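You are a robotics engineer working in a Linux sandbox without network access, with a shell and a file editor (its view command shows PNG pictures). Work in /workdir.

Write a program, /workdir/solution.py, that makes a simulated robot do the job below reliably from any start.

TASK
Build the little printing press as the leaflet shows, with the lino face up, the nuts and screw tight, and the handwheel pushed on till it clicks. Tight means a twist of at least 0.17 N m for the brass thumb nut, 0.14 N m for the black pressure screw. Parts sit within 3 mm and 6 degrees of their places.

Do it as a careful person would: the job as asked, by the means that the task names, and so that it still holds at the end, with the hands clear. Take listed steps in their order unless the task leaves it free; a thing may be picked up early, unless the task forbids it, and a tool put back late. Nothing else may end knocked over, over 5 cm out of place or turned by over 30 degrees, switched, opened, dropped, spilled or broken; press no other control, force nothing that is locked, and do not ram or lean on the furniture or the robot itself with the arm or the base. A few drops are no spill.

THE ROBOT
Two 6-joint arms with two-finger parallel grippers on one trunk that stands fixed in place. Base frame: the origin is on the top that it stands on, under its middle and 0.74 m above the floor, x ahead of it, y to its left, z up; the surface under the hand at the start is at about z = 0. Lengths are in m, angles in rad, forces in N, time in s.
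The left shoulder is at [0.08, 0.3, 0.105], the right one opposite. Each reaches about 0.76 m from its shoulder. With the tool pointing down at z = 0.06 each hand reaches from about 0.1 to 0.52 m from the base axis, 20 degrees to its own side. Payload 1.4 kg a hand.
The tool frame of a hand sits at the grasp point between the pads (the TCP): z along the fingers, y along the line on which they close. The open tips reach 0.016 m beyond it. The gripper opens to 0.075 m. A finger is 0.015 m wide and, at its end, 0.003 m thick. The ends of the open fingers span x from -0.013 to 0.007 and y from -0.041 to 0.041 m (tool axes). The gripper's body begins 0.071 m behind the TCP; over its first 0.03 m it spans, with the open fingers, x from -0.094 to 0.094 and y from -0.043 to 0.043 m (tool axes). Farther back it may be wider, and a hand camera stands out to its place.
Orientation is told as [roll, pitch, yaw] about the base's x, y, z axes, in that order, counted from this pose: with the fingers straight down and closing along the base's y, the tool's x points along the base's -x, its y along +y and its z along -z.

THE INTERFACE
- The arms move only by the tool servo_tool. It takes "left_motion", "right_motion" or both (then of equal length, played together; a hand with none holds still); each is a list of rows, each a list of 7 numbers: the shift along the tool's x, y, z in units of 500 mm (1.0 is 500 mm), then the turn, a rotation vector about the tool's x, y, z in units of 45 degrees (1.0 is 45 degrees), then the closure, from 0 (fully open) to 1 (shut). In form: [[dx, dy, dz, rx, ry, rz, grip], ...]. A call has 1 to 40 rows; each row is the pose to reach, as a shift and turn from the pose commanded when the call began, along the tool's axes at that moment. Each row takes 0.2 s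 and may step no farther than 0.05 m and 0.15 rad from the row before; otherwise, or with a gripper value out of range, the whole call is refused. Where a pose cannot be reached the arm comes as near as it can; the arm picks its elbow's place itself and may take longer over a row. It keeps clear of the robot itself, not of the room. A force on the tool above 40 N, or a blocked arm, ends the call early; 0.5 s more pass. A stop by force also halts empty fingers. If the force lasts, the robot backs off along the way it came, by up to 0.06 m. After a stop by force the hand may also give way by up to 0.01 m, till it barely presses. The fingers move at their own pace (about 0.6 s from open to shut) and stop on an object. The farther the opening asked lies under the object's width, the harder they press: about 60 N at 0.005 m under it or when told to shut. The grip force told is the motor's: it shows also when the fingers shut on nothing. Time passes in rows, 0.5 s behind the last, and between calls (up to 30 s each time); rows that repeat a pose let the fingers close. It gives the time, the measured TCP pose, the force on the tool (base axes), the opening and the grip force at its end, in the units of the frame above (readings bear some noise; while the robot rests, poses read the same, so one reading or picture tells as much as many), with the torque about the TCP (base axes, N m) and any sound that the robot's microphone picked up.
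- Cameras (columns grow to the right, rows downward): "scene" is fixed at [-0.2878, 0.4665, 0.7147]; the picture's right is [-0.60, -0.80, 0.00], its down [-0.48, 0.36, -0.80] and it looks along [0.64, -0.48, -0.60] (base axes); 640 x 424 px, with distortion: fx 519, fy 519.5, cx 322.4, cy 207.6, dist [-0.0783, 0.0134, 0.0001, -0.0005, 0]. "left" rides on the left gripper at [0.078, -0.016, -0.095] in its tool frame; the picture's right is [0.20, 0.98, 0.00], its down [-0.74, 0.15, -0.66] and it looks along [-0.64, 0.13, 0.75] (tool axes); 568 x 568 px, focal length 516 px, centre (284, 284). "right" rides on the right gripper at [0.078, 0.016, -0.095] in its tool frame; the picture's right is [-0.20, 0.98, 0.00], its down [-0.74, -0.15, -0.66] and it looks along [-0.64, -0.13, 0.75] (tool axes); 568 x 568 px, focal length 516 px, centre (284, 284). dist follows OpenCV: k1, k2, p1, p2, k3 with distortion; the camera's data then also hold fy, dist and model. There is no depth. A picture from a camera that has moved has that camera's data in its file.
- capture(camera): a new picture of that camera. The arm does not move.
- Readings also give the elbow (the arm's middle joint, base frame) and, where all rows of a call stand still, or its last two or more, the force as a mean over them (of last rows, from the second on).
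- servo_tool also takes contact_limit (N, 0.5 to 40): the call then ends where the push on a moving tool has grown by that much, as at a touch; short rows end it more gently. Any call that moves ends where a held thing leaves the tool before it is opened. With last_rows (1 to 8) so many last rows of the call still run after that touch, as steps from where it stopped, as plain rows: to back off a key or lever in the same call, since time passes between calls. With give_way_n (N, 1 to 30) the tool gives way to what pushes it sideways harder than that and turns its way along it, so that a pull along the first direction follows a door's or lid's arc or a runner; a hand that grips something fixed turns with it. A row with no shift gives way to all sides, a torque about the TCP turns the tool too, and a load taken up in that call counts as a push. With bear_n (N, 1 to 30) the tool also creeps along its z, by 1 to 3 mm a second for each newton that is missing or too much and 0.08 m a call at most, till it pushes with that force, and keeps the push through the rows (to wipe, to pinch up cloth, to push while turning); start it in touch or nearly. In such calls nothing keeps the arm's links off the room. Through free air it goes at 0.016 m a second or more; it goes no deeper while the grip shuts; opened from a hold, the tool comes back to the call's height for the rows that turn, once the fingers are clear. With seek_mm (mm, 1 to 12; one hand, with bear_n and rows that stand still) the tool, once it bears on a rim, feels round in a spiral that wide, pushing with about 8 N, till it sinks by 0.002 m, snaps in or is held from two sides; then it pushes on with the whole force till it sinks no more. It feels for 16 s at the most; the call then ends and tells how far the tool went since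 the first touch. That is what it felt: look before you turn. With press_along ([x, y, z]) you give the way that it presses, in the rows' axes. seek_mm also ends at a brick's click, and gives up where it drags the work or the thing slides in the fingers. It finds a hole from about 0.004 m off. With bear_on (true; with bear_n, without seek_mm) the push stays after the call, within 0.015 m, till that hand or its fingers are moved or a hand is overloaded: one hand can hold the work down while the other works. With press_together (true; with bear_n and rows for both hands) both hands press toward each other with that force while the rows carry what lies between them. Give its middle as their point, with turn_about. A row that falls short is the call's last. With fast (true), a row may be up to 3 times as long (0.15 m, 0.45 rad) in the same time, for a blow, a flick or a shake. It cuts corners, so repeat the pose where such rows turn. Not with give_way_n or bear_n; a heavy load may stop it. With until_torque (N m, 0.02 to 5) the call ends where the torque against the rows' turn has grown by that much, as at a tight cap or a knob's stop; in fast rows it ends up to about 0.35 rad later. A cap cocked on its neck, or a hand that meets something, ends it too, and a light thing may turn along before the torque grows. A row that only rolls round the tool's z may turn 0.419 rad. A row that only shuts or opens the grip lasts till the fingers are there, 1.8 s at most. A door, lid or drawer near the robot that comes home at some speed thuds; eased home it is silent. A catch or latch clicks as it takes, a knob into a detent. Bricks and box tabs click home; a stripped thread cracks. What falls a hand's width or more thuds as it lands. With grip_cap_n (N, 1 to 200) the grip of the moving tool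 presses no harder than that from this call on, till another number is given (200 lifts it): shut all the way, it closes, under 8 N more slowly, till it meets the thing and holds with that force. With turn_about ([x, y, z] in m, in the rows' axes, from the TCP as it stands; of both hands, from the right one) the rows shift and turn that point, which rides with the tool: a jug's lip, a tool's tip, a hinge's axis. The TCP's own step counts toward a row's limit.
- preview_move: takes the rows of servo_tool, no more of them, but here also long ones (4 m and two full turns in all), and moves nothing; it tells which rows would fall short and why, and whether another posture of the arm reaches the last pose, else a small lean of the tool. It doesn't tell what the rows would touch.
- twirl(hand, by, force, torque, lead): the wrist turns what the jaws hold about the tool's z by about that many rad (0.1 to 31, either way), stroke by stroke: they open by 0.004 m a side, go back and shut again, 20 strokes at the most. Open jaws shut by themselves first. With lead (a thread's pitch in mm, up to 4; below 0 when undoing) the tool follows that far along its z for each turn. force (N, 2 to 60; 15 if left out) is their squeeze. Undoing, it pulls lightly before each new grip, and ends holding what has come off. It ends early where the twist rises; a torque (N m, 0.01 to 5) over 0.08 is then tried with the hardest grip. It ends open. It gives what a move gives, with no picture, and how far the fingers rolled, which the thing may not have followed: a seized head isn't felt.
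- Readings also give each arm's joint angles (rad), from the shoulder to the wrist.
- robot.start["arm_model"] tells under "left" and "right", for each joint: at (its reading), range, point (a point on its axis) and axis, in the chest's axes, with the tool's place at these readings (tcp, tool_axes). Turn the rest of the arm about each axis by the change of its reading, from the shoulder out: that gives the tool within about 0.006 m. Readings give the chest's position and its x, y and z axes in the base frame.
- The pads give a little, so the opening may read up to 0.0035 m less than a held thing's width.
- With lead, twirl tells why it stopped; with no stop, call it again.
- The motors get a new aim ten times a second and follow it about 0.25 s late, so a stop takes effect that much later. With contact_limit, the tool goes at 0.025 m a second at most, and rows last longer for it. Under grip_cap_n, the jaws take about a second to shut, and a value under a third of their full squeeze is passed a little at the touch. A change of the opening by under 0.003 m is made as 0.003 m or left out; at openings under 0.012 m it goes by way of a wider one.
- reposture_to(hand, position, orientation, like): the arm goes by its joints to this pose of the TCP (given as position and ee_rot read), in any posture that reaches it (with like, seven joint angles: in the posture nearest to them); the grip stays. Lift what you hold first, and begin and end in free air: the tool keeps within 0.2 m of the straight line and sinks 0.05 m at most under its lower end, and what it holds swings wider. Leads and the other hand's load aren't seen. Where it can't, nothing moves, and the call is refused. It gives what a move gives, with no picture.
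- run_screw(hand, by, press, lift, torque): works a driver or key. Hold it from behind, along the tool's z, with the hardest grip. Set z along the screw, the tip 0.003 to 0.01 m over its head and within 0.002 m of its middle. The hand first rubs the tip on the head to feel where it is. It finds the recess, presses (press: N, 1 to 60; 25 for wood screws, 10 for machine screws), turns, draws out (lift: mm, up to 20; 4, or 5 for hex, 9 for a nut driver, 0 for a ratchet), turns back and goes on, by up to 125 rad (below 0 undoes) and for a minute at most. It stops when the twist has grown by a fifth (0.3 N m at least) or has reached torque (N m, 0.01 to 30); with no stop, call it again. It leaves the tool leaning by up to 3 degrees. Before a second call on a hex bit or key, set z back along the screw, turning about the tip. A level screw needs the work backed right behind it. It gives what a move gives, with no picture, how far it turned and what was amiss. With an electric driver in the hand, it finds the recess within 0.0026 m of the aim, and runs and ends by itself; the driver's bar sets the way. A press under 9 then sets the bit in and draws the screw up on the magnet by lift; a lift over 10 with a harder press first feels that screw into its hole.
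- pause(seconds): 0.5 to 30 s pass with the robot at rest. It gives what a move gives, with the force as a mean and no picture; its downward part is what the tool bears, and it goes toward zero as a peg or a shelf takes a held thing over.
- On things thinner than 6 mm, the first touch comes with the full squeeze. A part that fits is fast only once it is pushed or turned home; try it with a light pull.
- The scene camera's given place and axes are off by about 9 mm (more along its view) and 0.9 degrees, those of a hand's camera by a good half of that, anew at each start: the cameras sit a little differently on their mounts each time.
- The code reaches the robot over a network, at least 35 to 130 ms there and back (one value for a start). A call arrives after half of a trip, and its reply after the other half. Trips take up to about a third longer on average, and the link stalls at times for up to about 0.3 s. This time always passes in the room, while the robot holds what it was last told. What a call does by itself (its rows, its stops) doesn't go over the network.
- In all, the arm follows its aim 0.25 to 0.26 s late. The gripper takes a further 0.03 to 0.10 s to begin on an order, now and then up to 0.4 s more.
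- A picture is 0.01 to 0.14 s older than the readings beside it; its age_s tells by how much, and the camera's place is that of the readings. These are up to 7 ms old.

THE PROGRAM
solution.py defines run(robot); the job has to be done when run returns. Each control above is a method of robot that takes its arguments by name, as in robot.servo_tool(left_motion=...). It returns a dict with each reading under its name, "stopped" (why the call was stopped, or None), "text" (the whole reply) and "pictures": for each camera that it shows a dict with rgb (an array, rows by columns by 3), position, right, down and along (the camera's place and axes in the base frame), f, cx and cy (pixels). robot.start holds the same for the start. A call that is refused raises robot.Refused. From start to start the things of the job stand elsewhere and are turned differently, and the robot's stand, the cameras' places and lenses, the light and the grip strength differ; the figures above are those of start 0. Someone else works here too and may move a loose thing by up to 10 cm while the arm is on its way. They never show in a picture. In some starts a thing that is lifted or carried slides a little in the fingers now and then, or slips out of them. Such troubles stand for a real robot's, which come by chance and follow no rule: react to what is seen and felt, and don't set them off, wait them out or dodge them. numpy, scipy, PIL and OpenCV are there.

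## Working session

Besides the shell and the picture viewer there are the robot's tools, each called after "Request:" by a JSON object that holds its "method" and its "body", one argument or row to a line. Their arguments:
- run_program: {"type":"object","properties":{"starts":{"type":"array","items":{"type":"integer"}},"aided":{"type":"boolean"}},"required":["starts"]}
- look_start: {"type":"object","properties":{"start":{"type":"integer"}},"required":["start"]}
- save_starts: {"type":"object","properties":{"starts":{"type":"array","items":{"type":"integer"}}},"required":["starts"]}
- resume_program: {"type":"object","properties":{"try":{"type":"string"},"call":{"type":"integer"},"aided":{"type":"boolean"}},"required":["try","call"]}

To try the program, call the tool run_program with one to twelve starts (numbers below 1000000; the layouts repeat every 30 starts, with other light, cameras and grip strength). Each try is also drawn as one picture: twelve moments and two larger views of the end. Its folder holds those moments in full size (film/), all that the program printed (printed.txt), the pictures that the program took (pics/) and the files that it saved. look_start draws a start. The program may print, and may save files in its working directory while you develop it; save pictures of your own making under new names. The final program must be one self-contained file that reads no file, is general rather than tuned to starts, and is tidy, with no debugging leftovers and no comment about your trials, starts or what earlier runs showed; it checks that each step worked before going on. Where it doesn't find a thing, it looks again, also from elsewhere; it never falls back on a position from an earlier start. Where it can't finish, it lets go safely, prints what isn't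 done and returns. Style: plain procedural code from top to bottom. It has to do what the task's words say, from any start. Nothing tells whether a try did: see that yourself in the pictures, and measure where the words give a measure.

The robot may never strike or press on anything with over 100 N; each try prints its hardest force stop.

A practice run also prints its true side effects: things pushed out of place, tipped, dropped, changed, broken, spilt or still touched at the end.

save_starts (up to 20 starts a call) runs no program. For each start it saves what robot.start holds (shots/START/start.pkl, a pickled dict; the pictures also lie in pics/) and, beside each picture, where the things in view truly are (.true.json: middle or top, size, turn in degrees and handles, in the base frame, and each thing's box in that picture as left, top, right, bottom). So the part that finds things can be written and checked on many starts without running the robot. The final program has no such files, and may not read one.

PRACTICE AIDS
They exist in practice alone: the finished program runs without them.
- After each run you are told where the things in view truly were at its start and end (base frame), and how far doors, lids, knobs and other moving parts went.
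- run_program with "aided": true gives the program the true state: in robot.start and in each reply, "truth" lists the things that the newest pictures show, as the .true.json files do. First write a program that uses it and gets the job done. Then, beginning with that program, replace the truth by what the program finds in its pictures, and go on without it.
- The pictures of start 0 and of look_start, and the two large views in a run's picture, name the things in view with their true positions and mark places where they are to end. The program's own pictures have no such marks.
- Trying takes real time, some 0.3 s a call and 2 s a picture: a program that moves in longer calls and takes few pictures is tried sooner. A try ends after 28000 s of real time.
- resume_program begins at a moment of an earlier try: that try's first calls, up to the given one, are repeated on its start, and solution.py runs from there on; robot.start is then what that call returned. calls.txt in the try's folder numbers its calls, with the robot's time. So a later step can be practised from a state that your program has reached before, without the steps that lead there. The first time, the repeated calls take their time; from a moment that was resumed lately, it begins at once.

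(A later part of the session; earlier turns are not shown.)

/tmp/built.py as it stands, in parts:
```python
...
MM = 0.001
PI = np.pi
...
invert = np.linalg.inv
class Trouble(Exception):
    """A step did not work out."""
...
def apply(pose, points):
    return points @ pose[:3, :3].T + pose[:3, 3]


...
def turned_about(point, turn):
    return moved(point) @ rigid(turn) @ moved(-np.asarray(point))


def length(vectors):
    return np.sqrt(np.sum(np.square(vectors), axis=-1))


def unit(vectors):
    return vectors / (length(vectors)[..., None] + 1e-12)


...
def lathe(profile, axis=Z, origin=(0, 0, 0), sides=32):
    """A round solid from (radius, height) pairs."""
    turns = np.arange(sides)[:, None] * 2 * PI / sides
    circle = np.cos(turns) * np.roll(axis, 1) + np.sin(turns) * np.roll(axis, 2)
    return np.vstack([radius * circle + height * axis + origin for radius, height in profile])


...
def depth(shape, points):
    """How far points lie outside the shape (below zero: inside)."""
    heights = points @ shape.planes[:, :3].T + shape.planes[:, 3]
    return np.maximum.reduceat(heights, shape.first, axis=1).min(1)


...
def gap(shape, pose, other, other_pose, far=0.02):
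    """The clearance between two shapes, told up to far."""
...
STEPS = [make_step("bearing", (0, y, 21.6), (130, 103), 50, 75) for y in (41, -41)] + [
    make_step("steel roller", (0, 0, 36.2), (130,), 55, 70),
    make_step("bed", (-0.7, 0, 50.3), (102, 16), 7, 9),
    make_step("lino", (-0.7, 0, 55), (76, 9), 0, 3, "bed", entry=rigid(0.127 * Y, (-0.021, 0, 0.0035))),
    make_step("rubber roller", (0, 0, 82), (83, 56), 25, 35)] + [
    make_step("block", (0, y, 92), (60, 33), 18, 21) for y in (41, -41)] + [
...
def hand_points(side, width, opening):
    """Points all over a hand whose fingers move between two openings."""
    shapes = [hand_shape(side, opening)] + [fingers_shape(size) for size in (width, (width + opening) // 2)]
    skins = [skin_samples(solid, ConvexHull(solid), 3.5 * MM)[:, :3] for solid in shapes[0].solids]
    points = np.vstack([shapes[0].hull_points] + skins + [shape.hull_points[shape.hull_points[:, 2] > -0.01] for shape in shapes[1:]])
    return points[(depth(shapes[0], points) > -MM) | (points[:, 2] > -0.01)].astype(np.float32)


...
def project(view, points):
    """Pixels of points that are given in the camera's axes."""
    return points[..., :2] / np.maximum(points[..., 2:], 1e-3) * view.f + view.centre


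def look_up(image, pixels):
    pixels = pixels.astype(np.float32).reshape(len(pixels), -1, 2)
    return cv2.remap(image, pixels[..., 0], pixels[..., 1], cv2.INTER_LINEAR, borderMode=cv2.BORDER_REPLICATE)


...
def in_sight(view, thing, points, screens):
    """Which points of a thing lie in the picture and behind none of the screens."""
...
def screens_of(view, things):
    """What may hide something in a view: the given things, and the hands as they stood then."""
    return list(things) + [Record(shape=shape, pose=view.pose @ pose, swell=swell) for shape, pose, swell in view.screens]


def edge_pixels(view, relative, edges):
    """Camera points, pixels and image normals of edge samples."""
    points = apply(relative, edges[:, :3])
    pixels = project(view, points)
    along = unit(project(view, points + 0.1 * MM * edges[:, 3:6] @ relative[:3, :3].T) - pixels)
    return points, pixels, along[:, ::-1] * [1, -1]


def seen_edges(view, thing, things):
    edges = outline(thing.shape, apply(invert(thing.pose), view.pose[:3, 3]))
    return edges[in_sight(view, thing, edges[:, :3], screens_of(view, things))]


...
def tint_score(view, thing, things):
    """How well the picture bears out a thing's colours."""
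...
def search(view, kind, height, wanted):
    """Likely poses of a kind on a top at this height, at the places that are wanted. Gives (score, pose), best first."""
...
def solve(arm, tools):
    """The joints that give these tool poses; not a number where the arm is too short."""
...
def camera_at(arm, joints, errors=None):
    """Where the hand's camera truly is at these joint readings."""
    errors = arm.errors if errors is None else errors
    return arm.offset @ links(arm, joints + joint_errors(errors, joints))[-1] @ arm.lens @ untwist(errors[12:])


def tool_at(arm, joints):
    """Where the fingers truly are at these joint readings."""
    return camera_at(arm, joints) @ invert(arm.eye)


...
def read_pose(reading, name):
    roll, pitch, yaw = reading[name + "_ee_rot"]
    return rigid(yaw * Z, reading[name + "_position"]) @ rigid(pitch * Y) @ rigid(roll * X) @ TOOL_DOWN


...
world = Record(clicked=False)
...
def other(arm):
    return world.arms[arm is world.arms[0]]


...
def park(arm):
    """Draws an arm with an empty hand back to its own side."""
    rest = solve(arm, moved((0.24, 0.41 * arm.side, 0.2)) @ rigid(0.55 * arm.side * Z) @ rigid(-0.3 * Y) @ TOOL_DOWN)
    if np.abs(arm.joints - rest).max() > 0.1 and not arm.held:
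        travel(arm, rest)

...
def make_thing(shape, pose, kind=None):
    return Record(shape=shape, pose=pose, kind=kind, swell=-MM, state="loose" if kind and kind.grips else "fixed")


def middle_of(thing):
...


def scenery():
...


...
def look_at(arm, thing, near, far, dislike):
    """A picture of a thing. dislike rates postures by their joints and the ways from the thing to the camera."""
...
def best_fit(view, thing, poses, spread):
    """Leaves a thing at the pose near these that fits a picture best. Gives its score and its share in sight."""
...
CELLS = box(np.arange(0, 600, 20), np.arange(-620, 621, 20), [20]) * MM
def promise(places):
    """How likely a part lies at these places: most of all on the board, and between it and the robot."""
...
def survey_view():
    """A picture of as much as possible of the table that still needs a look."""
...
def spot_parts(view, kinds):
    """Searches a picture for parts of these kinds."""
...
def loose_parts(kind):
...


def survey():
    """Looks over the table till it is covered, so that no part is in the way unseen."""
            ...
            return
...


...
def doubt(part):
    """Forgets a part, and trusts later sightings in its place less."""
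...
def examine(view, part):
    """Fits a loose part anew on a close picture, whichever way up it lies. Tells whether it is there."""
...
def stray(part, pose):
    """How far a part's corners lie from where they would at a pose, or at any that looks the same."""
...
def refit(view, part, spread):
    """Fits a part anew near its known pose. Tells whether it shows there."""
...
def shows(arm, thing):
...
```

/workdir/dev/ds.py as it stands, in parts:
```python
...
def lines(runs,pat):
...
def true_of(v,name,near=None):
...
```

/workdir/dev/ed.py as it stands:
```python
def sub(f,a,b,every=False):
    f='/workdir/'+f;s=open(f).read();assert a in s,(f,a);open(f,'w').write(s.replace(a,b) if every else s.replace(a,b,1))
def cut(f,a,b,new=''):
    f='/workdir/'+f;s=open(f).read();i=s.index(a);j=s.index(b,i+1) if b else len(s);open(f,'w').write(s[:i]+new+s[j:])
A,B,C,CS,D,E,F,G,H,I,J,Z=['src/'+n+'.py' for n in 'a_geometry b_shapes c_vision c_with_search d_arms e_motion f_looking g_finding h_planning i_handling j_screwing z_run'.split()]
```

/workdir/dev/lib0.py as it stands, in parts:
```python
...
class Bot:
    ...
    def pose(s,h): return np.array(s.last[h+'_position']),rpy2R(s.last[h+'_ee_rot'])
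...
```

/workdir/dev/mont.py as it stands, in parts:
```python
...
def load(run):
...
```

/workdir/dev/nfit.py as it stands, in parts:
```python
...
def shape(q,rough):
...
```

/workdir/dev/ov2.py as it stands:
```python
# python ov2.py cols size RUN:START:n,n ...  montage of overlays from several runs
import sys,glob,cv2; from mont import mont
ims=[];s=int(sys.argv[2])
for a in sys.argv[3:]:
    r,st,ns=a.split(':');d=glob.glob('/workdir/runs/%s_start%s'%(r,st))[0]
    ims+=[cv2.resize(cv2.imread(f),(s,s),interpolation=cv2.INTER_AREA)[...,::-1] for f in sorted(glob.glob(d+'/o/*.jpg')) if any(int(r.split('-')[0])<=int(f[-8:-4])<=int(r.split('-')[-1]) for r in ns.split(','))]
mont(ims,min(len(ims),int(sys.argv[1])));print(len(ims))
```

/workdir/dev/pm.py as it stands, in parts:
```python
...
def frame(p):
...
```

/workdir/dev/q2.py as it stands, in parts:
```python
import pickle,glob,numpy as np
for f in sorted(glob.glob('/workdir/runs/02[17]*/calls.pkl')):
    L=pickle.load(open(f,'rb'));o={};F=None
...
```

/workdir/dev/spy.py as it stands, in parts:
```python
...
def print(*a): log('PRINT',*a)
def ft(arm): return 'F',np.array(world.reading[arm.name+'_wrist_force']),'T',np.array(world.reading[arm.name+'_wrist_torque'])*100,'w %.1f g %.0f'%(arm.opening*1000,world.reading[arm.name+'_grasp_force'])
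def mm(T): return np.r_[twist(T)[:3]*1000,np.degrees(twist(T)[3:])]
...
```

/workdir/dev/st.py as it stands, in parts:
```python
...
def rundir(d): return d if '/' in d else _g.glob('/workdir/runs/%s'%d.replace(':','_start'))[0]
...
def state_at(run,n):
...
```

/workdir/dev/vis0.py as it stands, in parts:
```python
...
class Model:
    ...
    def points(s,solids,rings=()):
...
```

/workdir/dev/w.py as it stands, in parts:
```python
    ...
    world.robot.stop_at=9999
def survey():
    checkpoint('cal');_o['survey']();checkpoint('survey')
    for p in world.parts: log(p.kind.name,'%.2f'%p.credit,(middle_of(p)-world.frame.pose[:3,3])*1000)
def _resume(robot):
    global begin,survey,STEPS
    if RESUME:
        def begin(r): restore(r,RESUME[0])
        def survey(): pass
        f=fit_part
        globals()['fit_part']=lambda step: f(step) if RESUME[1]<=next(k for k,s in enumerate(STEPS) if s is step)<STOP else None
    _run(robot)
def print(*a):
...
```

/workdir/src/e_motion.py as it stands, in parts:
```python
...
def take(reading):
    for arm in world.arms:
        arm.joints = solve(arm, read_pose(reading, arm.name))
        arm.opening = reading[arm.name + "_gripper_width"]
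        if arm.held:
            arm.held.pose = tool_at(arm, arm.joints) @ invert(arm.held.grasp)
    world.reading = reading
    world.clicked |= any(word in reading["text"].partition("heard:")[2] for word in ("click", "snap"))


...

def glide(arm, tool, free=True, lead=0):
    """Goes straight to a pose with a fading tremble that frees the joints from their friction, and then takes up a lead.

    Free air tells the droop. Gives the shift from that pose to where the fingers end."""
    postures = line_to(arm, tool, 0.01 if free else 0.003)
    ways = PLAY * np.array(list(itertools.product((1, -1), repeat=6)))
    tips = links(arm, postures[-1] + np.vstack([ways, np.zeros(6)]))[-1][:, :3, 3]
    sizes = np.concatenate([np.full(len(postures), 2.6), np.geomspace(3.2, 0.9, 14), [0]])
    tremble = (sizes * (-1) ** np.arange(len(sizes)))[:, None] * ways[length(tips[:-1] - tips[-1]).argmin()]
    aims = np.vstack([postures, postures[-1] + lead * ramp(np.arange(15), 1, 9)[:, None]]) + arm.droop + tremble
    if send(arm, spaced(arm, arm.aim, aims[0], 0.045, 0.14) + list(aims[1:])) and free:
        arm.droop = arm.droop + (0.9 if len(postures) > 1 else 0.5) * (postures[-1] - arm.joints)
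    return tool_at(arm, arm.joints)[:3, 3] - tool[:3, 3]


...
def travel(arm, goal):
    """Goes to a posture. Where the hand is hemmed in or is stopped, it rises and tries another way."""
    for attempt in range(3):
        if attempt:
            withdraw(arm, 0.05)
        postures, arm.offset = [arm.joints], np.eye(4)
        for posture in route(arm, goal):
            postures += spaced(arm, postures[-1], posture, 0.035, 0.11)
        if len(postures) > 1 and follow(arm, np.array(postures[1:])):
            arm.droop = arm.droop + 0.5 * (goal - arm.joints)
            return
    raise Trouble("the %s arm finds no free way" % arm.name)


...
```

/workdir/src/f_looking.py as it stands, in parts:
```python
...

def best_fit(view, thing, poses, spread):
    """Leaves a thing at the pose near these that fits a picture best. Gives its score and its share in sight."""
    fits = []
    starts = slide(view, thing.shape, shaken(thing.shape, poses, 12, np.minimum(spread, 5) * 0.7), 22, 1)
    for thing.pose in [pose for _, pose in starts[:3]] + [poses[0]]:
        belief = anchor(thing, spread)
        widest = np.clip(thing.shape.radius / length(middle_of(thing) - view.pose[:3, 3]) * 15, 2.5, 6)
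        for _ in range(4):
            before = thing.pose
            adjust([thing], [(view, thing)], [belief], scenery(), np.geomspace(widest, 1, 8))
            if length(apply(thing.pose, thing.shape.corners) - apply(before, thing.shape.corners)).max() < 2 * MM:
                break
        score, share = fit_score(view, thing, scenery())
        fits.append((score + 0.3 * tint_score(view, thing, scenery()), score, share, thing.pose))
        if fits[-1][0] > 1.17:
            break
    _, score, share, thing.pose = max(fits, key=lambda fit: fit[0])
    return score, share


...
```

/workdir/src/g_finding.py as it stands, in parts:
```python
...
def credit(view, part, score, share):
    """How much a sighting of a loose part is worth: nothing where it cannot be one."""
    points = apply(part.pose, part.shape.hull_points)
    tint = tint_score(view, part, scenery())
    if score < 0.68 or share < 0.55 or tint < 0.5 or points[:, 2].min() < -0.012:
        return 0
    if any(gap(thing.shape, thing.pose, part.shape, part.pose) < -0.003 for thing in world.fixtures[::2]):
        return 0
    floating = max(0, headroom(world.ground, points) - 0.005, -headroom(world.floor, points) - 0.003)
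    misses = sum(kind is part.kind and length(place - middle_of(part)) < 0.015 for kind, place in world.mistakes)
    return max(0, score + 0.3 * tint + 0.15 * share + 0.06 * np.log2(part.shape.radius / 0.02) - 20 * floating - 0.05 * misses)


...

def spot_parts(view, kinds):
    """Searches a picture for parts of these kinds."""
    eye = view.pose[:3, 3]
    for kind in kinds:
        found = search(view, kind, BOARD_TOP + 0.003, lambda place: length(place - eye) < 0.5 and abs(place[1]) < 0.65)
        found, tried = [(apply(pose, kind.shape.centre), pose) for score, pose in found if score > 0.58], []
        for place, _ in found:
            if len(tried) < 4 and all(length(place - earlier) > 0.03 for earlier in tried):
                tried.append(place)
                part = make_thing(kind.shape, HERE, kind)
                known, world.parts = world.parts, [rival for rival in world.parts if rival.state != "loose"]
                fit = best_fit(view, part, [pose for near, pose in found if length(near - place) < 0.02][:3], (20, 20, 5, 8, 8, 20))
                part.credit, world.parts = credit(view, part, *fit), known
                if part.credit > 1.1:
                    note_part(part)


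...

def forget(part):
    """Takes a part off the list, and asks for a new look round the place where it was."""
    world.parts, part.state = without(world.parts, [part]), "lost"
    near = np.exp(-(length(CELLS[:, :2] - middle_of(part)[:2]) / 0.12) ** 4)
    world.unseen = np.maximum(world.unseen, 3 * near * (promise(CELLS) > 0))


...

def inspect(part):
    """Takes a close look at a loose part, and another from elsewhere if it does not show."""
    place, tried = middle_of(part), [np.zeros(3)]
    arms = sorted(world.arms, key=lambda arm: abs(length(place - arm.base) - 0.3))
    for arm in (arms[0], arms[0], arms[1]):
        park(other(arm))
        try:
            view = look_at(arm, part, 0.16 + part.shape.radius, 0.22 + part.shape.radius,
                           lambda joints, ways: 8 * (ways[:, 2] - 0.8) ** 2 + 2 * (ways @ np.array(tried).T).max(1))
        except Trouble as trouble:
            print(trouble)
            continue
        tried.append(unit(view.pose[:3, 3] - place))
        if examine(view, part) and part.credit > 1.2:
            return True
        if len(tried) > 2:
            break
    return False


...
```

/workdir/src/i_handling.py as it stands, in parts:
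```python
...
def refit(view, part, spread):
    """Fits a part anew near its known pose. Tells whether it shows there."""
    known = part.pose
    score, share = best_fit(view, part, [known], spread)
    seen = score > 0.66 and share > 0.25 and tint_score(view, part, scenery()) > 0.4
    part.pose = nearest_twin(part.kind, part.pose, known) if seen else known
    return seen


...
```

```bash
cd /workdir/dev; W=130 ./lg 028:3 297 333; for s in 20 11; do W=130 ./lg 028:$s 70 84 | tail -9; done; python ov2.py 6 220 028:3:303,306,308,317,319,329 028:20:75,79,81 028:11:76,78
```

```text
297 seat nut True 0.81/1.00/0.97 [-17.7 41.2 138.5 0 0 -0] 
297 checkpoint s1 sim 744 real 1633
301 examine nut 1.33 0.94/1.00/0.92 [113.7 -372.6 9 37.8 -41.6 100.8]
301 plan nut right cost 1.0 w 22 [8 -2.1 14.6 -148.4 19.5 85.7] 0
304 refit True 0.85/1.00/0.99 [113.8 -369 9.9 32.7 -43.5 99.3]
305 glide [-29.6 12.2 -16.6]
306 refit True 0.84/0.79/0.95 [114.2 -368.2 9.6 32.2 -42.8 99.5]
308 press [-22.2 8.5 2.1] F [-3.1 1.7 3.8]
309 fingers 0 -> 0.0
311 PRINT the fingers did not close well on the nut
313 examine nut 1.33 0.94/1.00/0.94 [125.4 -365.6 3.4 0.7 0.3 5]
313 plan nut right cost 0.7 w 22 [-3.2 0.9 19.4 21.6 163.7 -2.8] 0
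316 refit True 0.83/1.00/0.94 [130.3 -367.2 -0.1 1.6 -0.9 5]
317 glide [-31.4 12.4 -15.1]
318 refit True 0.79/1.00/0.93 [130.2 -369.8 -0.7 0.4 0 5]
320 press [-31.7 15.3 5.6] F [-5.7 2.8 10.6]
321 PRINT the fingers do not get round the nut
323 examine nut 0.00 0.57/0.31/0.92 [130.2 -369.8 -0.7 0.4 0 5]
325 examine nut 1.19 0.85/0.66/0.94 [126.9 -365.1 -0.3 0.9 1.2 0.4]
329 examine nut 1.27 0.96/0.73/0.98 [125.9 -365 0.5 -0.3 1.1 0.5]
329 plan nut right cost 0.8 w 22 [-2.3 -2.3 19.4 -63.5 153.3 8.4] 0
331 STOPPED stopped in row 22 (right hand): the force on the tool passed its limit at 43 N (the readings are from after the stop);
72 nut 1.16 [86.4 -395 -3.6]
72 nut 1.14 [-25.6 -397.5 11.3]
75 examine bridge 1.54 1.00/1.00/1.00 [48.3 -280.8 4.1 4.5 -0.2 14.6]
75 plan bridge right cost 0.8 w 52 [0 3.6 13.3 110.4 -110.4 29.6] 0
79 refit True 1.00/1.00/0.87 [47.3 -279.4 4 4.5 -0.1 14.7]
80 glide [-0.4 0 -0.3]
81 refit True 1.00/1.00/0.81 [47.4 -280 4.1 4.5 -0.1 14.5]
82 press [1.7 0.4 8.8] F [2.8 1.3 5.4]
83 PRINT the fingers do not get round the bridge
73 examine bridge 1.53 0.99/1.00/0.98 [53.8 -178.9 8 0.3 0.4 150.7]
73 plan bridge right cost 0.8 w 52 [-0 3.6 13.3 110.4 -110.4 29.6] 0
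76 refit True 1.00/1.00/0.48 [53.3 -179 7.3 1 -0 150.5]
77 glide [-0.2 0.4 -0.5]
78 refit True 1.00/1.00/0.42 [53.7 -177.4 7.2 1.2 0 150.8]
79 press [1.1 -0.6 8.2] F [-0.3 -1.2 4.1]
80 PRINT the fingers do not get round the bridge
82 examine bridge 1.52 0.97/1.00/1.00 [53.3 -179.2 8.4 0.3 0.6 150.8]
82 plan bridge right cost 0.9 w 52 [-0 2 10 105.7 105.7 -35.9] 0
7
```

View /workdir/pics/a.png

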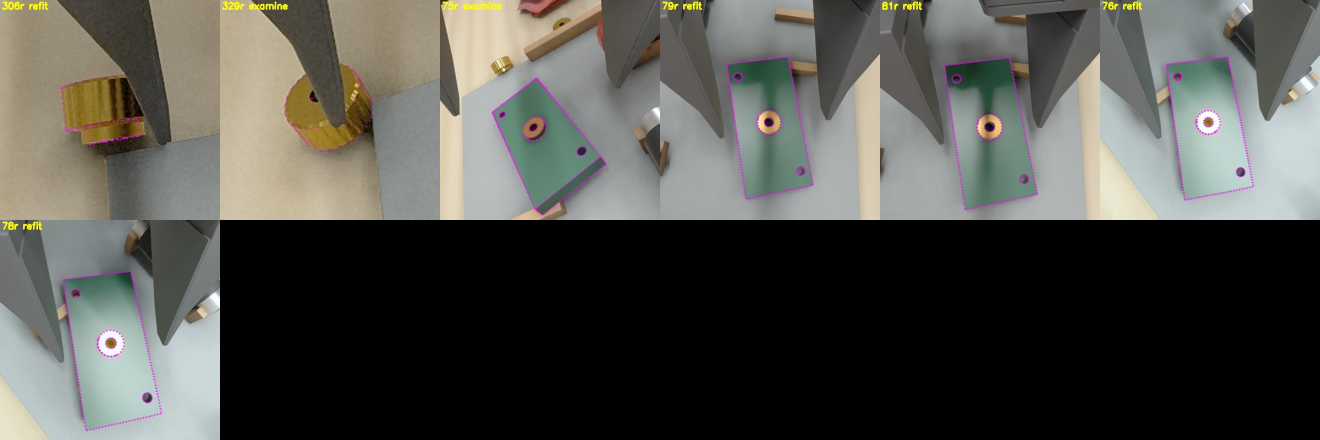

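```bash
cd /workdir/dev; export OMP_NUM_THREADS=1; python cl.py 028:3 305 305 900 | grep -aiE "reach|meet|row" | cut -c1-400; cat > o3.py <<'EOF'
from ds import *
ims=[]
for a in sys.argv[2:]:
    run,n=a.rsplit(':',1);v=state_at(run,int(n));im=(255*(v.rgb/255.)**0.6).astype(np.uint8).copy()
    for k,t in enumerate([world.fixtures[1]]+world.parts):
        for u in edge_pixels(v,invert(v.pose)@t.pose,seen_edges(v,t,scenery()))[1]: cv2.circle(im,tuple((u*16).astype(int)),16,(255,0,255) if k else (0,0,255),-1,cv2.LINE_AA,4)
    s=int(sys.argv[1]);ims.append(cv2.resize(im[::-1,::-1],(s,s),interpolation=cv2.INTER_AREA))
cv2.imwrite('/workdir/pics/a.png',np.hstack(ims)[...,::-1])
EOF
python o3.py 440 028:20:81 028:11:78 028:11:82; python cl.py 028:20 80 83; python cl.py 028:11 77 80
```

```text
80 r 18 t266 [ 429.6 -406.4   45.9] w 64.1 g 0 F [ 1.2 -0.1  1.1] 
82 r 23 t272 [ 432.  -406.6   32.7] w 64.1 g 0 F [2.8 1.3 5.4] 
83 r 5 t273 [ 431.6 -406.    75.4] w 64.1 g 0 F [-0.7 -0.4 -2.3] 
77 r 18 t259 [ 436.8 -308.9   48. ] w 64.0 g 0 F [-2.5  0.8 -0.2] 
79 r 23 t264 [ 438.5 -308.3   34.2] w 64.0 g 0 F [-0.3 -1.2  4.1] 
80 r 5 t266 [ 437.4 -308.    78.1] w 64.0 g 0 F [-0.3  0.3 -3.2] 
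```

View /workdir/pics/a.png

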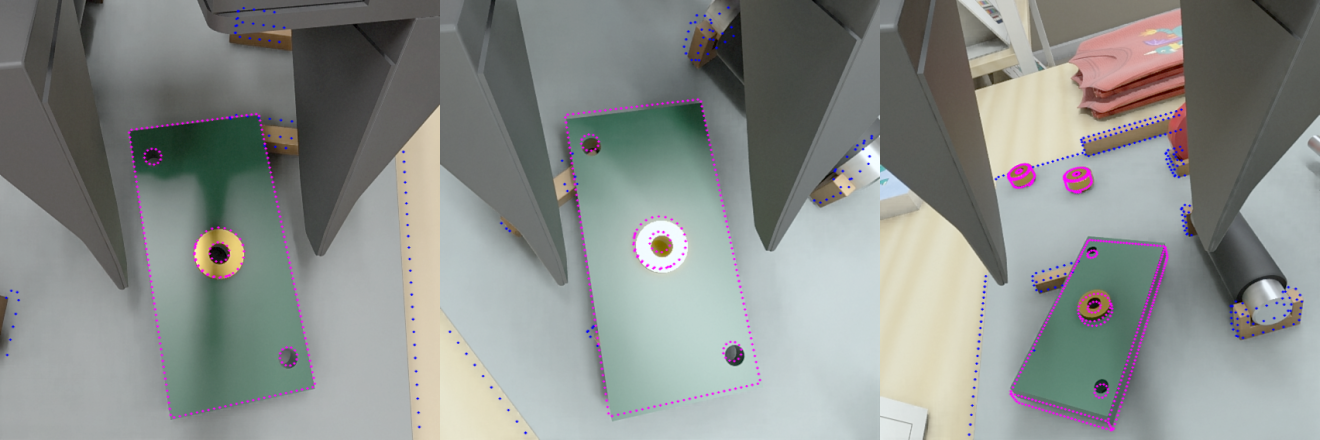

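```bash
cd /workdir/dev; export OMP_NUM_THREADS=1; cat > w2.py <<'EOF'
# nearest things to the hand at a call: python w2.py run:start:picture:call ...
from ds import *
for a in sys.argv[1:]:
    run,n,c=a.rsplit(':',2);v=state_at(run,int(n));arm=v.arm;L=pickle.load(open(rundir(run)+'/calls.pkl','rb'));r=L[int(c)-1][2]
    j=solve(arm,read_pose(r,arm.name));T=tool_at(arm,j);o=int(r[arm.name+'_gripper_width']*1000);P=hand_points(arm.side,o,o).astype(float);W=apply(T,P)
    print(a,'joints',j.round(2),'room',np.minimum(j-arm.limits[:,0],arm.limits[:,1]-j).round(2),'z',T[:3,2].round(2),'x',T[:3,0].round(2),'T',np.array(r[arm.name+'_wrist_torque']),'F',r[arm.name+'_wrist_force'],[l for l in r['text'].split('\n') if not l.startswith(('left','right','time','chest','picture'))])
    out=[]
    for t in world.fixtures+world.parts:
        d=depth(t.shape,apply(invert(t.pose),W));k=d.argmin();out.append((d[k],t.kind.name if t.kind else 'fix%d'%[q is t for q in world.fixtures].index(True),(P[k]*1000).round(),(apply(invert(world.frame.pose),W[k])*1000).round()))
    for d,nm,p,w in sorted(out,key=lambda x:x[0])[:3]: print('    %.1f'%(d*1000),nm,p,w)
EOF
python w2.py 028:20:81:82 028:11:78:79 028:3:304:305; for s in 17 24 8; do grep -a "do not get round" ../runs/027_start$s/log.txt; done
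```

```text
028:20:81:82 joints [ 0.    0.36  1.93  0.75  2.   -1.85] room [2.59 1.7  1.13 0.79 0.74 0.21] z [ 0.13 -0.41 -0.9 ] x [ 0.24 -0.87  0.43] T [ 0.41  0.39 -0.04] F [2.8, 1.3, 5.4] []
    4.2 bridge [-4. 32. 16.] [  18. -288.   10.]
    9.5 fix1 [-4. 35. 16.] [  16. -289.    9.]
    71.0 fix2 [ -4. -35.  16.] [  83. -271.   11.]
028:11:78:79 joints [-0.35  0.39  1.92  0.79  1.04  1.79] room [2.23 1.67 1.13 0.74 0.64 0.27] z [ 0.23  0.45 -0.86] x [0.42 0.76 0.5 ] T [-0.19  0.34  0.13] F [-0.3, -1.2, 4.1] []
    5.2 bridge [  6. -32.  16.] [  32. -154.   18.]
    7.1 fix1 [-93. -54. -52.] [ -46. -247.   27.]
    21.3 nut [-93.  54. -52.] [  47. -300.   26.]
028:3:304:305 joints [-0.38  0.61  1.38  0.96  1.8   1.19] room [2.2  1.45 0.88 0.57 0.94 0.87] z [-0.01 -0.2  -0.98] x [-0.    0.98 -0.2 ] T [0.02 0.02 0.05] F [4.2, -1.2, 0.6] []
    1.8 nut [-5. 19. 15.] [ 104. -370.   17.]
    14.6 fix1 [ 6. 19. 16.] [ 104. -359.   15.]
    36.1 fix2 [-47. -17. -36.] [  68. -401.   76.]
121 PRINT the fingers do not get round the bearing
149 PRINT the fingers do not get round the steel roller
1071 PRINT the fingers do not get round the nut
307 PRINT the fingers do not get round the lino
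825 PRINT the fingers do not get round the nut
835 PRINT the fingers do not get round the nut
844 PRINT the fingers do not get round the nut
```

```bash
cd /workdir/dev; export OMP_NUM_THREADS=1; cat > s5.py <<'EOF'
import sys,glob,pickle,collections
from ds import *
for d in sorted(sum([glob.glob('/workdir/runs/%s_start*'%r) for r in sys.argv[1:]],[])):
    if not os.path.exists(d+'/ck_survey.pkl'): continue
    S=pickle.load(open(d+'/ck_survey.pkl','rb'));c=collections.Counter(s.name for s in STEPS);c.subtract(p['kind'] for p in S['parts'])
    print(d[-11:],S['n'],[k for k,v in c.items() if v>0],[(p['kind'],round(p['credit'],2)) for p in S['parts'] if p['credit']<1.2 or 'rubber' in p['kind']])
EOF
python s5.py 027 028 | sed 's/np.float64//g'; python cl.py 028:3 303 308 2000 | grep -avE "^(left|right|time|chest|picture)" | cut -c1-300
```

```text
/027_start0 62 ['bearing', 'yoke', 'nut'] [('rubber roller', (1.41))]
027_start11 65 [] [('rubber roller', (1.34)), ('block', (1.16))]
027_start15 64 ['steel roller', 'block'] [('rubber roller', (1.42))]
027_start16 71 ['bridge'] [('block', (1.14)), ('rubber roller', (1.39)), ('screw', (1.11))]
027_start17 72 [] [('rubber roller', (1.41))]
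/027_start2 67 [] [('screw', (1.11)), ('rubber roller', (1.22))]
027_start20 67 [] [('rubber roller', (1.45))]
027_start24 64 [] [('rubber roller', (1.49))]
027_start26 66 ['rubber roller', 'bridge'] []
027_start29 66 [] [('rubber roller', (1.42)), ('bearing', (1.18))]
/027_start8 72 [] [('rubber roller', (1.31))]
028_start11 69 ['bearing', 'steel roller', 'bed', 'lino', 'rubber roller', 'block', 'yoke', 'handwheel'] []
028_start17 67 ['bearing', 'steel roller', 'bed', 'lino', 'rubber roller', 'block', 'yoke', 'handwheel'] []
028_start20 72 ['bearing', 'steel roller', 'bed', 'lino', 'rubber roller', 'block', 'yoke', 'handwheel'] [('nut', (1.16)), ('nut', (1.14))]
028_start24 65 ['bearing', 'steel roller', 'bed', 'lino', 'rubber roller', 'block', 'yoke', 'handwheel'] []
/028_start3 73 ['bearing', 'steel roller', 'bed', 'lino', 'rubber roller', 'block', 'yoke', 'handwheel'] []
/028_start8 73 ['bearing', 'steel roller', 'bed', 'lino', 'rubber roller', 'block', 'yoke', 'handwheel'] []
303 r 24 t764 [ 444.2 -471.7   26. ] w 33.6 g 0 F [ 6.7 -2.4  0.9]  time: 764.2
305 r 22 t769 [ 477.3 -464.5   30.2] w 33.6 g 0 F [ 4.2 -1.2  0.6]  time: 769.4
307 r 24 t775 [ 485.2 -466.8   27.6] w 33.9 g 0 F [ 4.3 -1.   5.7]  time: 775.0
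308 r 2 t776 [ 484.4 -467.5   27.3] w 33.9 g 1 F [-3.1  1.7  3.8]  time: 776.0
```

```bash
cd /workdir/dev; export OMP_NUM_THREADS=1; cat > d5.py <<'EOF'
from ds import *
D=np.array([a['droop'] for f in glob.glob('/workdir/runs/027_*/v/*[05].pkl') for a in pickle.load(open(f,'rb'))['arms']])*1000
print(np.percentile(D,[0,1,10,50,90,99,100],axis=0).round())
G=[(length(np.array(list(map(float,re.search(r'\[([^]]*)\]',l)[1].split())))),run,n) for run,n,k,l in lines(['027'],'  glide')]
print(np.percentile([g[0] for g in G],[50,90,99,99.7,100]).round(1),[(round(g[0]),g[1][4:],g[2]) for g in sorted(G)[-14:]])
EOF
python d5.py
```

```text
[[-23. -25. -44. -35. -26. -58.]
 [-10. -17. -18. -21. -14. -14.]
 [ -4.  -9. -10. -11.  -4.  -4.]
 [  1.  -1.  -1.  -2.   1.   1.]
 [  6.   4.   8.   5.   7.  10.]
 [ 11.  10.  18.  11.  14.  21.]
 [115.  15.  36.  16.  51. 124.]]
[ 1.3  3.   7.   8.8 13.6] [(7, '26', 197), (7, '0', 217), (7, '20', 518), (7, '0', 956), (8, '11', 420), (8, '15', 255), (8, '8', 213), (8, '2', 449), (8, '11', 198), (9, '17', 192), (9, '20', 513), (9, '8', 506), (10, '16', 179), (14, '0', 414)]
```

```bash
cd /workdir/dev; export OMP_NUM_THREADS=1; cat > wf.py <<'EOF'
from ds import *
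R=[]
for d in sorted(glob.glob('/workdir/runs/027_start*')+glob.glob('/workdir/runs/026_start*')):
    if not os.path.exists(d+'/ck_survey.pkl'): continue
    S=pickle.load(open(d+'/ck_survey.pkl','rb'));P=[p['pose'] for p in S['parts'] if p['kind']=='handwheel']
    if not P: continue
    got=0
    for f in sorted(glob.glob(d+'/v/*.pkl')):
        n=int(f[-8:-4])
        if n<34 or got>=7 or n>900: continue
        q=pickle.load(open(f,'rb'))
        if q['arm']!='right' or not q['truth']: continue
        a=Record(**q['arms'][1]);C=camera_at(a,a.joints);c=apply(invert(C)@P[0],np.array([0,-.007,0]))
        if not(0.1<c[2]<0.36 and abs(c[0]/c[2])<.45 and -.45<c[1]/c[2]<.1): continue
        v=state_at(d,n);K=world.kinds['handwheel'];w=make_thing(K.shape,P[0],K);world.parts=[p for p in world.parts if p.kind is not K];t=true_of(v,'handwheel')
        if not t or not refit(v,w,(5,5,5,4,4,4)): continue
        eye=apply(invert(w.pose),v.pose[:3,3])-w.shape.centre;spots=lathe([(1.5,0),(3,0)],Y,sides=8)*MM+(0,-0.014*(eye[1]<0),0)
        if not in_sight(v,w,spots,screens_of(v,scenery())).all(): continue
        col=np.median(look_up(v.rgb,project(v,apply(invert(v.pose)@w.pose,spots)))[:,0]/v.white,axis=0)
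        ring=lathe([(12,0),(24,0)],Y,sides=12)*MM+(0,-0.014*(eye[1]<0),0);c2=np.median(look_up(v.rgb,project(v,apply(invert(v.pose)@w.pose,ring)))[:,0]/v.white,axis=0)
        cap=(v.pose[1,3]>middle_of(w)[1])==(abs(t['yaw'])<90);got+=1
        R.append((cap,round(abs(unit(eye)[1]),2),round(col[1]/col[0],2),round(c2[1]/c2[0],2),round(col[1]/c2[1],2)))
for cap in(0,1): print(cap,' '.join('%.2f:%.2f/%.2f/%.2f'%r[1:] for r in sorted(R) if r[0]==cap))
EOF
python wf.py
```

```text
0 0.02:0.36/0.29/1.43 0.02:0.44/0.37/1.27 0.08:0.55/0.56/0.86 0.16:0.39/0.51/0.65 0.19:0.18/0.47/0.25 0.20:0.17/0.44/0.29 0.24:0.24/0.42/0.42 0.24:0.25/0.46/0.42 0.25:0.11/0.54/0.11 0.29:0.12/0.35/0.15 0.33:0.14/0.42/0.20 0.36:0.17/0.36/0.29 0.38:0.09/0.39/0.12 0.40:0.13/0.30/0.28 0.42:0.14/0.31/0.29 0.47:0.02/0.29/0.03 0.51:0.12/0.33/0.18 0.53:0.04/0.15/0.12 0.55:0.06/0.20/0.19 0.57:0.06/0.23/0.12 0.57:0.09/0.23/0.23 0.59:0.05/0.18/0.16 0.74:0.04/0.25/0.03 0.88:0.04/0.24/0.02 0.89:0.02/0.23/0.01 0.91:0.04/0.24/0.02 0.94:0.19/0.24/0.04
1 0.02:0.41/0.34/1.23 0.10:0.64/0.46/1.65 0.23:0.67/0.41/1.58 0.31:0.66/0.32/2.05 0.38:0.65/0.25/2.86 0.40:0.71/0.27/3.03 0.49:0.65/0.17/3.09 0.55:0.05/0.29/0.07 0.73:0.66/0.15/4.60 0.81:0.66/0.18/5.87 0.91:0.11/0.23/0.06 0.94:0.18/0.24/0.04
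```

```bash
cd /workdir/dev; python - <<'EOF'
from ed import *
# droop
sub(E,'''def glide(arm, tool''','''def learn_droop(arm, posture, gain):
    arm.droop = np.clip(arm.droop + gain * (posture - arm.joints), -0.03, 0.03)


def glide(arm, tool''')
sub(E,'''        arm.droop = arm.droop + (0.9 if len(postures) > 1 else 0.5) * (postures[-1] - arm.joints)''','''        learn_droop(arm, postures[-1], 0.9 if len(postures) > 1 else 0.5)''')
sub(E,'''            arm.droop = arm.droop + 0.5 * (goal - arm.joints)
            return
''','''            return learn_droop(arm, goal, 0.5)
''')
# fits
sub(F,'def best_fit(view, thing, poses, spread):','def best_fit(view, thing, poses, spread, reach=22):')
sub(F,'np.minimum(spread, 5) * 0.7), 22, 1)','np.minimum(spread, 5) * 0.7), reach, 1)')
sub(I,'''best_fit(view, part, [known], spread)
    seen = score > 0.66 and share > 0.25 and tint_score(view, part, scenery()) > 0.4''','''best_fit(view, part, [known], spread, 18 + 3 * spread[0])
    seen = score > 0.66 and share > 0.25 and tint_score(view, part, scenery()) > 0.3''')
cut(G,'    if score < 0.68 or share','    floating =','''    frame, _, surroundings = world.fixtures
    if score < 0.68 or share < 0.55 or tint < 0.35 or points[:, 2].min() < -0.012 or gap(frame.shape, frame.pose, part.shape, part.pose) < -0.003:
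        return 0
    if depth(surroundings.shape, apply(invert(surroundings.pose), middle_of(part)[None]))[0] < -0.003:
        return 0
''')
sub(G,'def spot_parts(view, kinds):\n    """Searches a picture for parts of these kinds."""','def spot_parts(view, wanted=None, leniency=0):\n    """Searches a picture for parts, more leniently for those of a wanted kind."""')
sub(G,'    for kind in kinds:\n        found = search','    for kind in world.kinds.values():\n        found = search')
sub(G,'if part.credit > 1.1:','if part.credit > 1.1 - leniency * (kind is wanted):')
cut(G,'def survey():','def forget','''def survey():
    """Looks over the table till it is covered and every part is known, so that none is in the way unseen."""
    for _ in range(22):
        if world.unseen.sum() < 0.1 * promise(CELLS).sum():
            if len(world.parts) == len(STEPS):
                return
            world.unseen = world.unseen + 0.01 * promise(CELLS)
        spot_parts(survey_view())


''')
cut(G,'def inspect(part):',None,'''def face_wheel(view, wheel):
    """Turns the handwheel's pose round unless its brass cap is on the right face. Tells whether a face shows."""
    way = unit(apply(invert(wheel.pose), view.pose[:3, 3]) - wheel.shape.centre)
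    hub = lathe([(1.5, 0), (3, 0)], Y, -14 * Y * (way[1] < 0), sides=8) * MM
    if abs(way[1]) < 0.35 or not in_sight(view, wheel, hub, screens_of(view, scenery())).all():
        return False
    red, green, _ = np.median(look_up(view.rgb, project(view, apply(invert(view.pose) @ wheel.pose, hub)))[:, 0], axis=0) / view.white
    if (green > 0.45 * red) != (way[1] < 0):
        wheel.pose = wheel.pose @ turned_about(wheel.shape.centre, PI * Z)
    return True


def inspect(part):
    """Takes close looks at a loose part from different sides, till one is clear or two agree."""
    place, tried, poses = middle_of(part), [np.zeros(3)], []
    wheel = part.kind.name == "handwheel"
    arms = sorted(world.arms, key=lambda arm: abs(length(place - arm.base) - 0.3))

    def dislike(joints, ways):
        return 8 * (ways[:, 2] - 0.8) ** 2 + 2 * (ways @ np.array(tried).T).max(1) + 5 * wheel * (np.abs(ways @ part.pose[:3, 1]) < 0.5)

    for arm in (arms[0], arms[0], arms[1], arms[0]):
        park(other(arm))
        try:
            view = look_at(arm, part, 0.16 + part.shape.radius, 0.22 + part.shape.radius, dislike)
        except Trouble as trouble:
            print(trouble)
            continue
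        tried.append(unit(view.pose[:3, 3] - place))
        if examine(view, part) and (not wheel or face_wheel(view, part)):
            if part.credit > 1.23 or any(stray(part, pose) < 6 * MM for pose in poses):
                return True
            poses.append(part.pose)
        if len(tried) > 2 and not poses:
            break
    return False


def find(kind):
    """A loose part of this kind, seen from close by. The longer it takes, the wider and the more lenient the search."""
    for attempt in range(20):
        candidates = loose_parts(kind)
        if not candidates:
            world.unseen = world.unseen + 0.01 * promise(CELLS) ** (4 / (4 + attempt))
            spot_parts(survey_view(), kind, 0.006 * attempt)
        elif inspect(candidates[0]):
            return candidates[0]
        else:
            doubt(candidates[0])
    world.mistakes = []
    raise Trouble("no %s was found" % kind.name)
''')
EOF
W=140 ./lg 027:20 1040 1062; python cl.py 027:20 1040 1056
```

```text
1043 refit True 0.82/1.00/0.94 [18.6 -44.3 136.4 -3.2 -0.3 -0]
1044 glide [0.4 -0.8 -1.3]
1046 stroke 0 False 2.22 h 4.5 [-1.9 5.6 -0.2] F [-3.8 -3.7 -0.1] T [5 10 11] w 20.9 g 16
1050 refit True 0.82/1.00/0.95 [18.7 -44.5 135.9 -3 -0.3 -0]
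1051 glide [-0.6 0.3 0.1]
1053 stroke 0 False 2.22 h 4.0 [-3 6 0.1] F [-1.8 -1.6 -0.9] T [1 14 12] w 20.9 g 16
1057 refit True 0.85/1.00/0.94 [18.6 -44.8 135.9 -3.1 -0.2 -0]
1058 glide [0.7 0.8 -0.3]
1060 stroke 0 False 2.21 h 4.0 [-3 6.3 0.2] F [-4.3 -3.7 -0.9] T [-2 4 9] w 20.9 g 15
1040 r 1 t2409 [ 396.7 -170.4  165.1] w 21.2 g 16 F [0.9 1.1 1.4] 
1041 r 3 t2410 [ 398.5 -169.8  164.9] w 46.1 g 0 F [3.5 2.3 2.7] 
1042 r 21 t2415 [ 399.4 -177.9  169.1] w 46.1 g 0 F [-3.7  1.3 -2.6] 
1044 r 16 t2419 [ 399.6 -178.6  162.5] w 46.1 g 0 F [-1.1  0.2 -1.3] 
1045 r 5 t2422 [ 399.3 -178.5  162.6] w 20.9 g 15 F [-1.2  0.5  0.5] 
1046 r 21 t2428 [ 396.5 -169.3  162.8] w 20.9 g 16 F [-3.8 -3.7 -0.1] 
1047 r 1 t2429 [ 396.4 -169.3  162.9] w 20.9 g 16 F [4.8 1.6 4.3] 
1048 r 3 t2431 [ 396.7 -170.3  162.9] w 46.1 g 0 F [-0.2 -0.4  0.6] 
1049 r 21 t2436 [ 399.7 -178.1  167.5] w 46.1 g 0 F [-3.6  1.6 -2.2] 
1051 r 16 t2439 [ 398.8 -177.8  163.4] w 46.1 g 0 F [-3.5 -0.6 -3.1] 
1052 r 5 t2443 [ 399.2 -177.7  163.5] w 20.9 g 16 F [-3.8 -0.3 -0.9] 
1053 r 21 t2450 [ 396.6 -169.6  164. ] w 20.9 g 16 F [-1.8 -1.6 -0.9] 
1054 r 1 t2450 [ 396.6 -169.6  164.1] w 20.9 g 17 F [4.3 2.9 4.2] 
1055 r 3 t2452 [ 396.8 -170.3  164. ] w 45.7 g 0 F [0.8 0.5 0.2] 
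1056 r 21 t2457 [ 399.4 -178.4  168.6] w 45.7 g 0 F [-5.2 -0.2 -4. ] 
```

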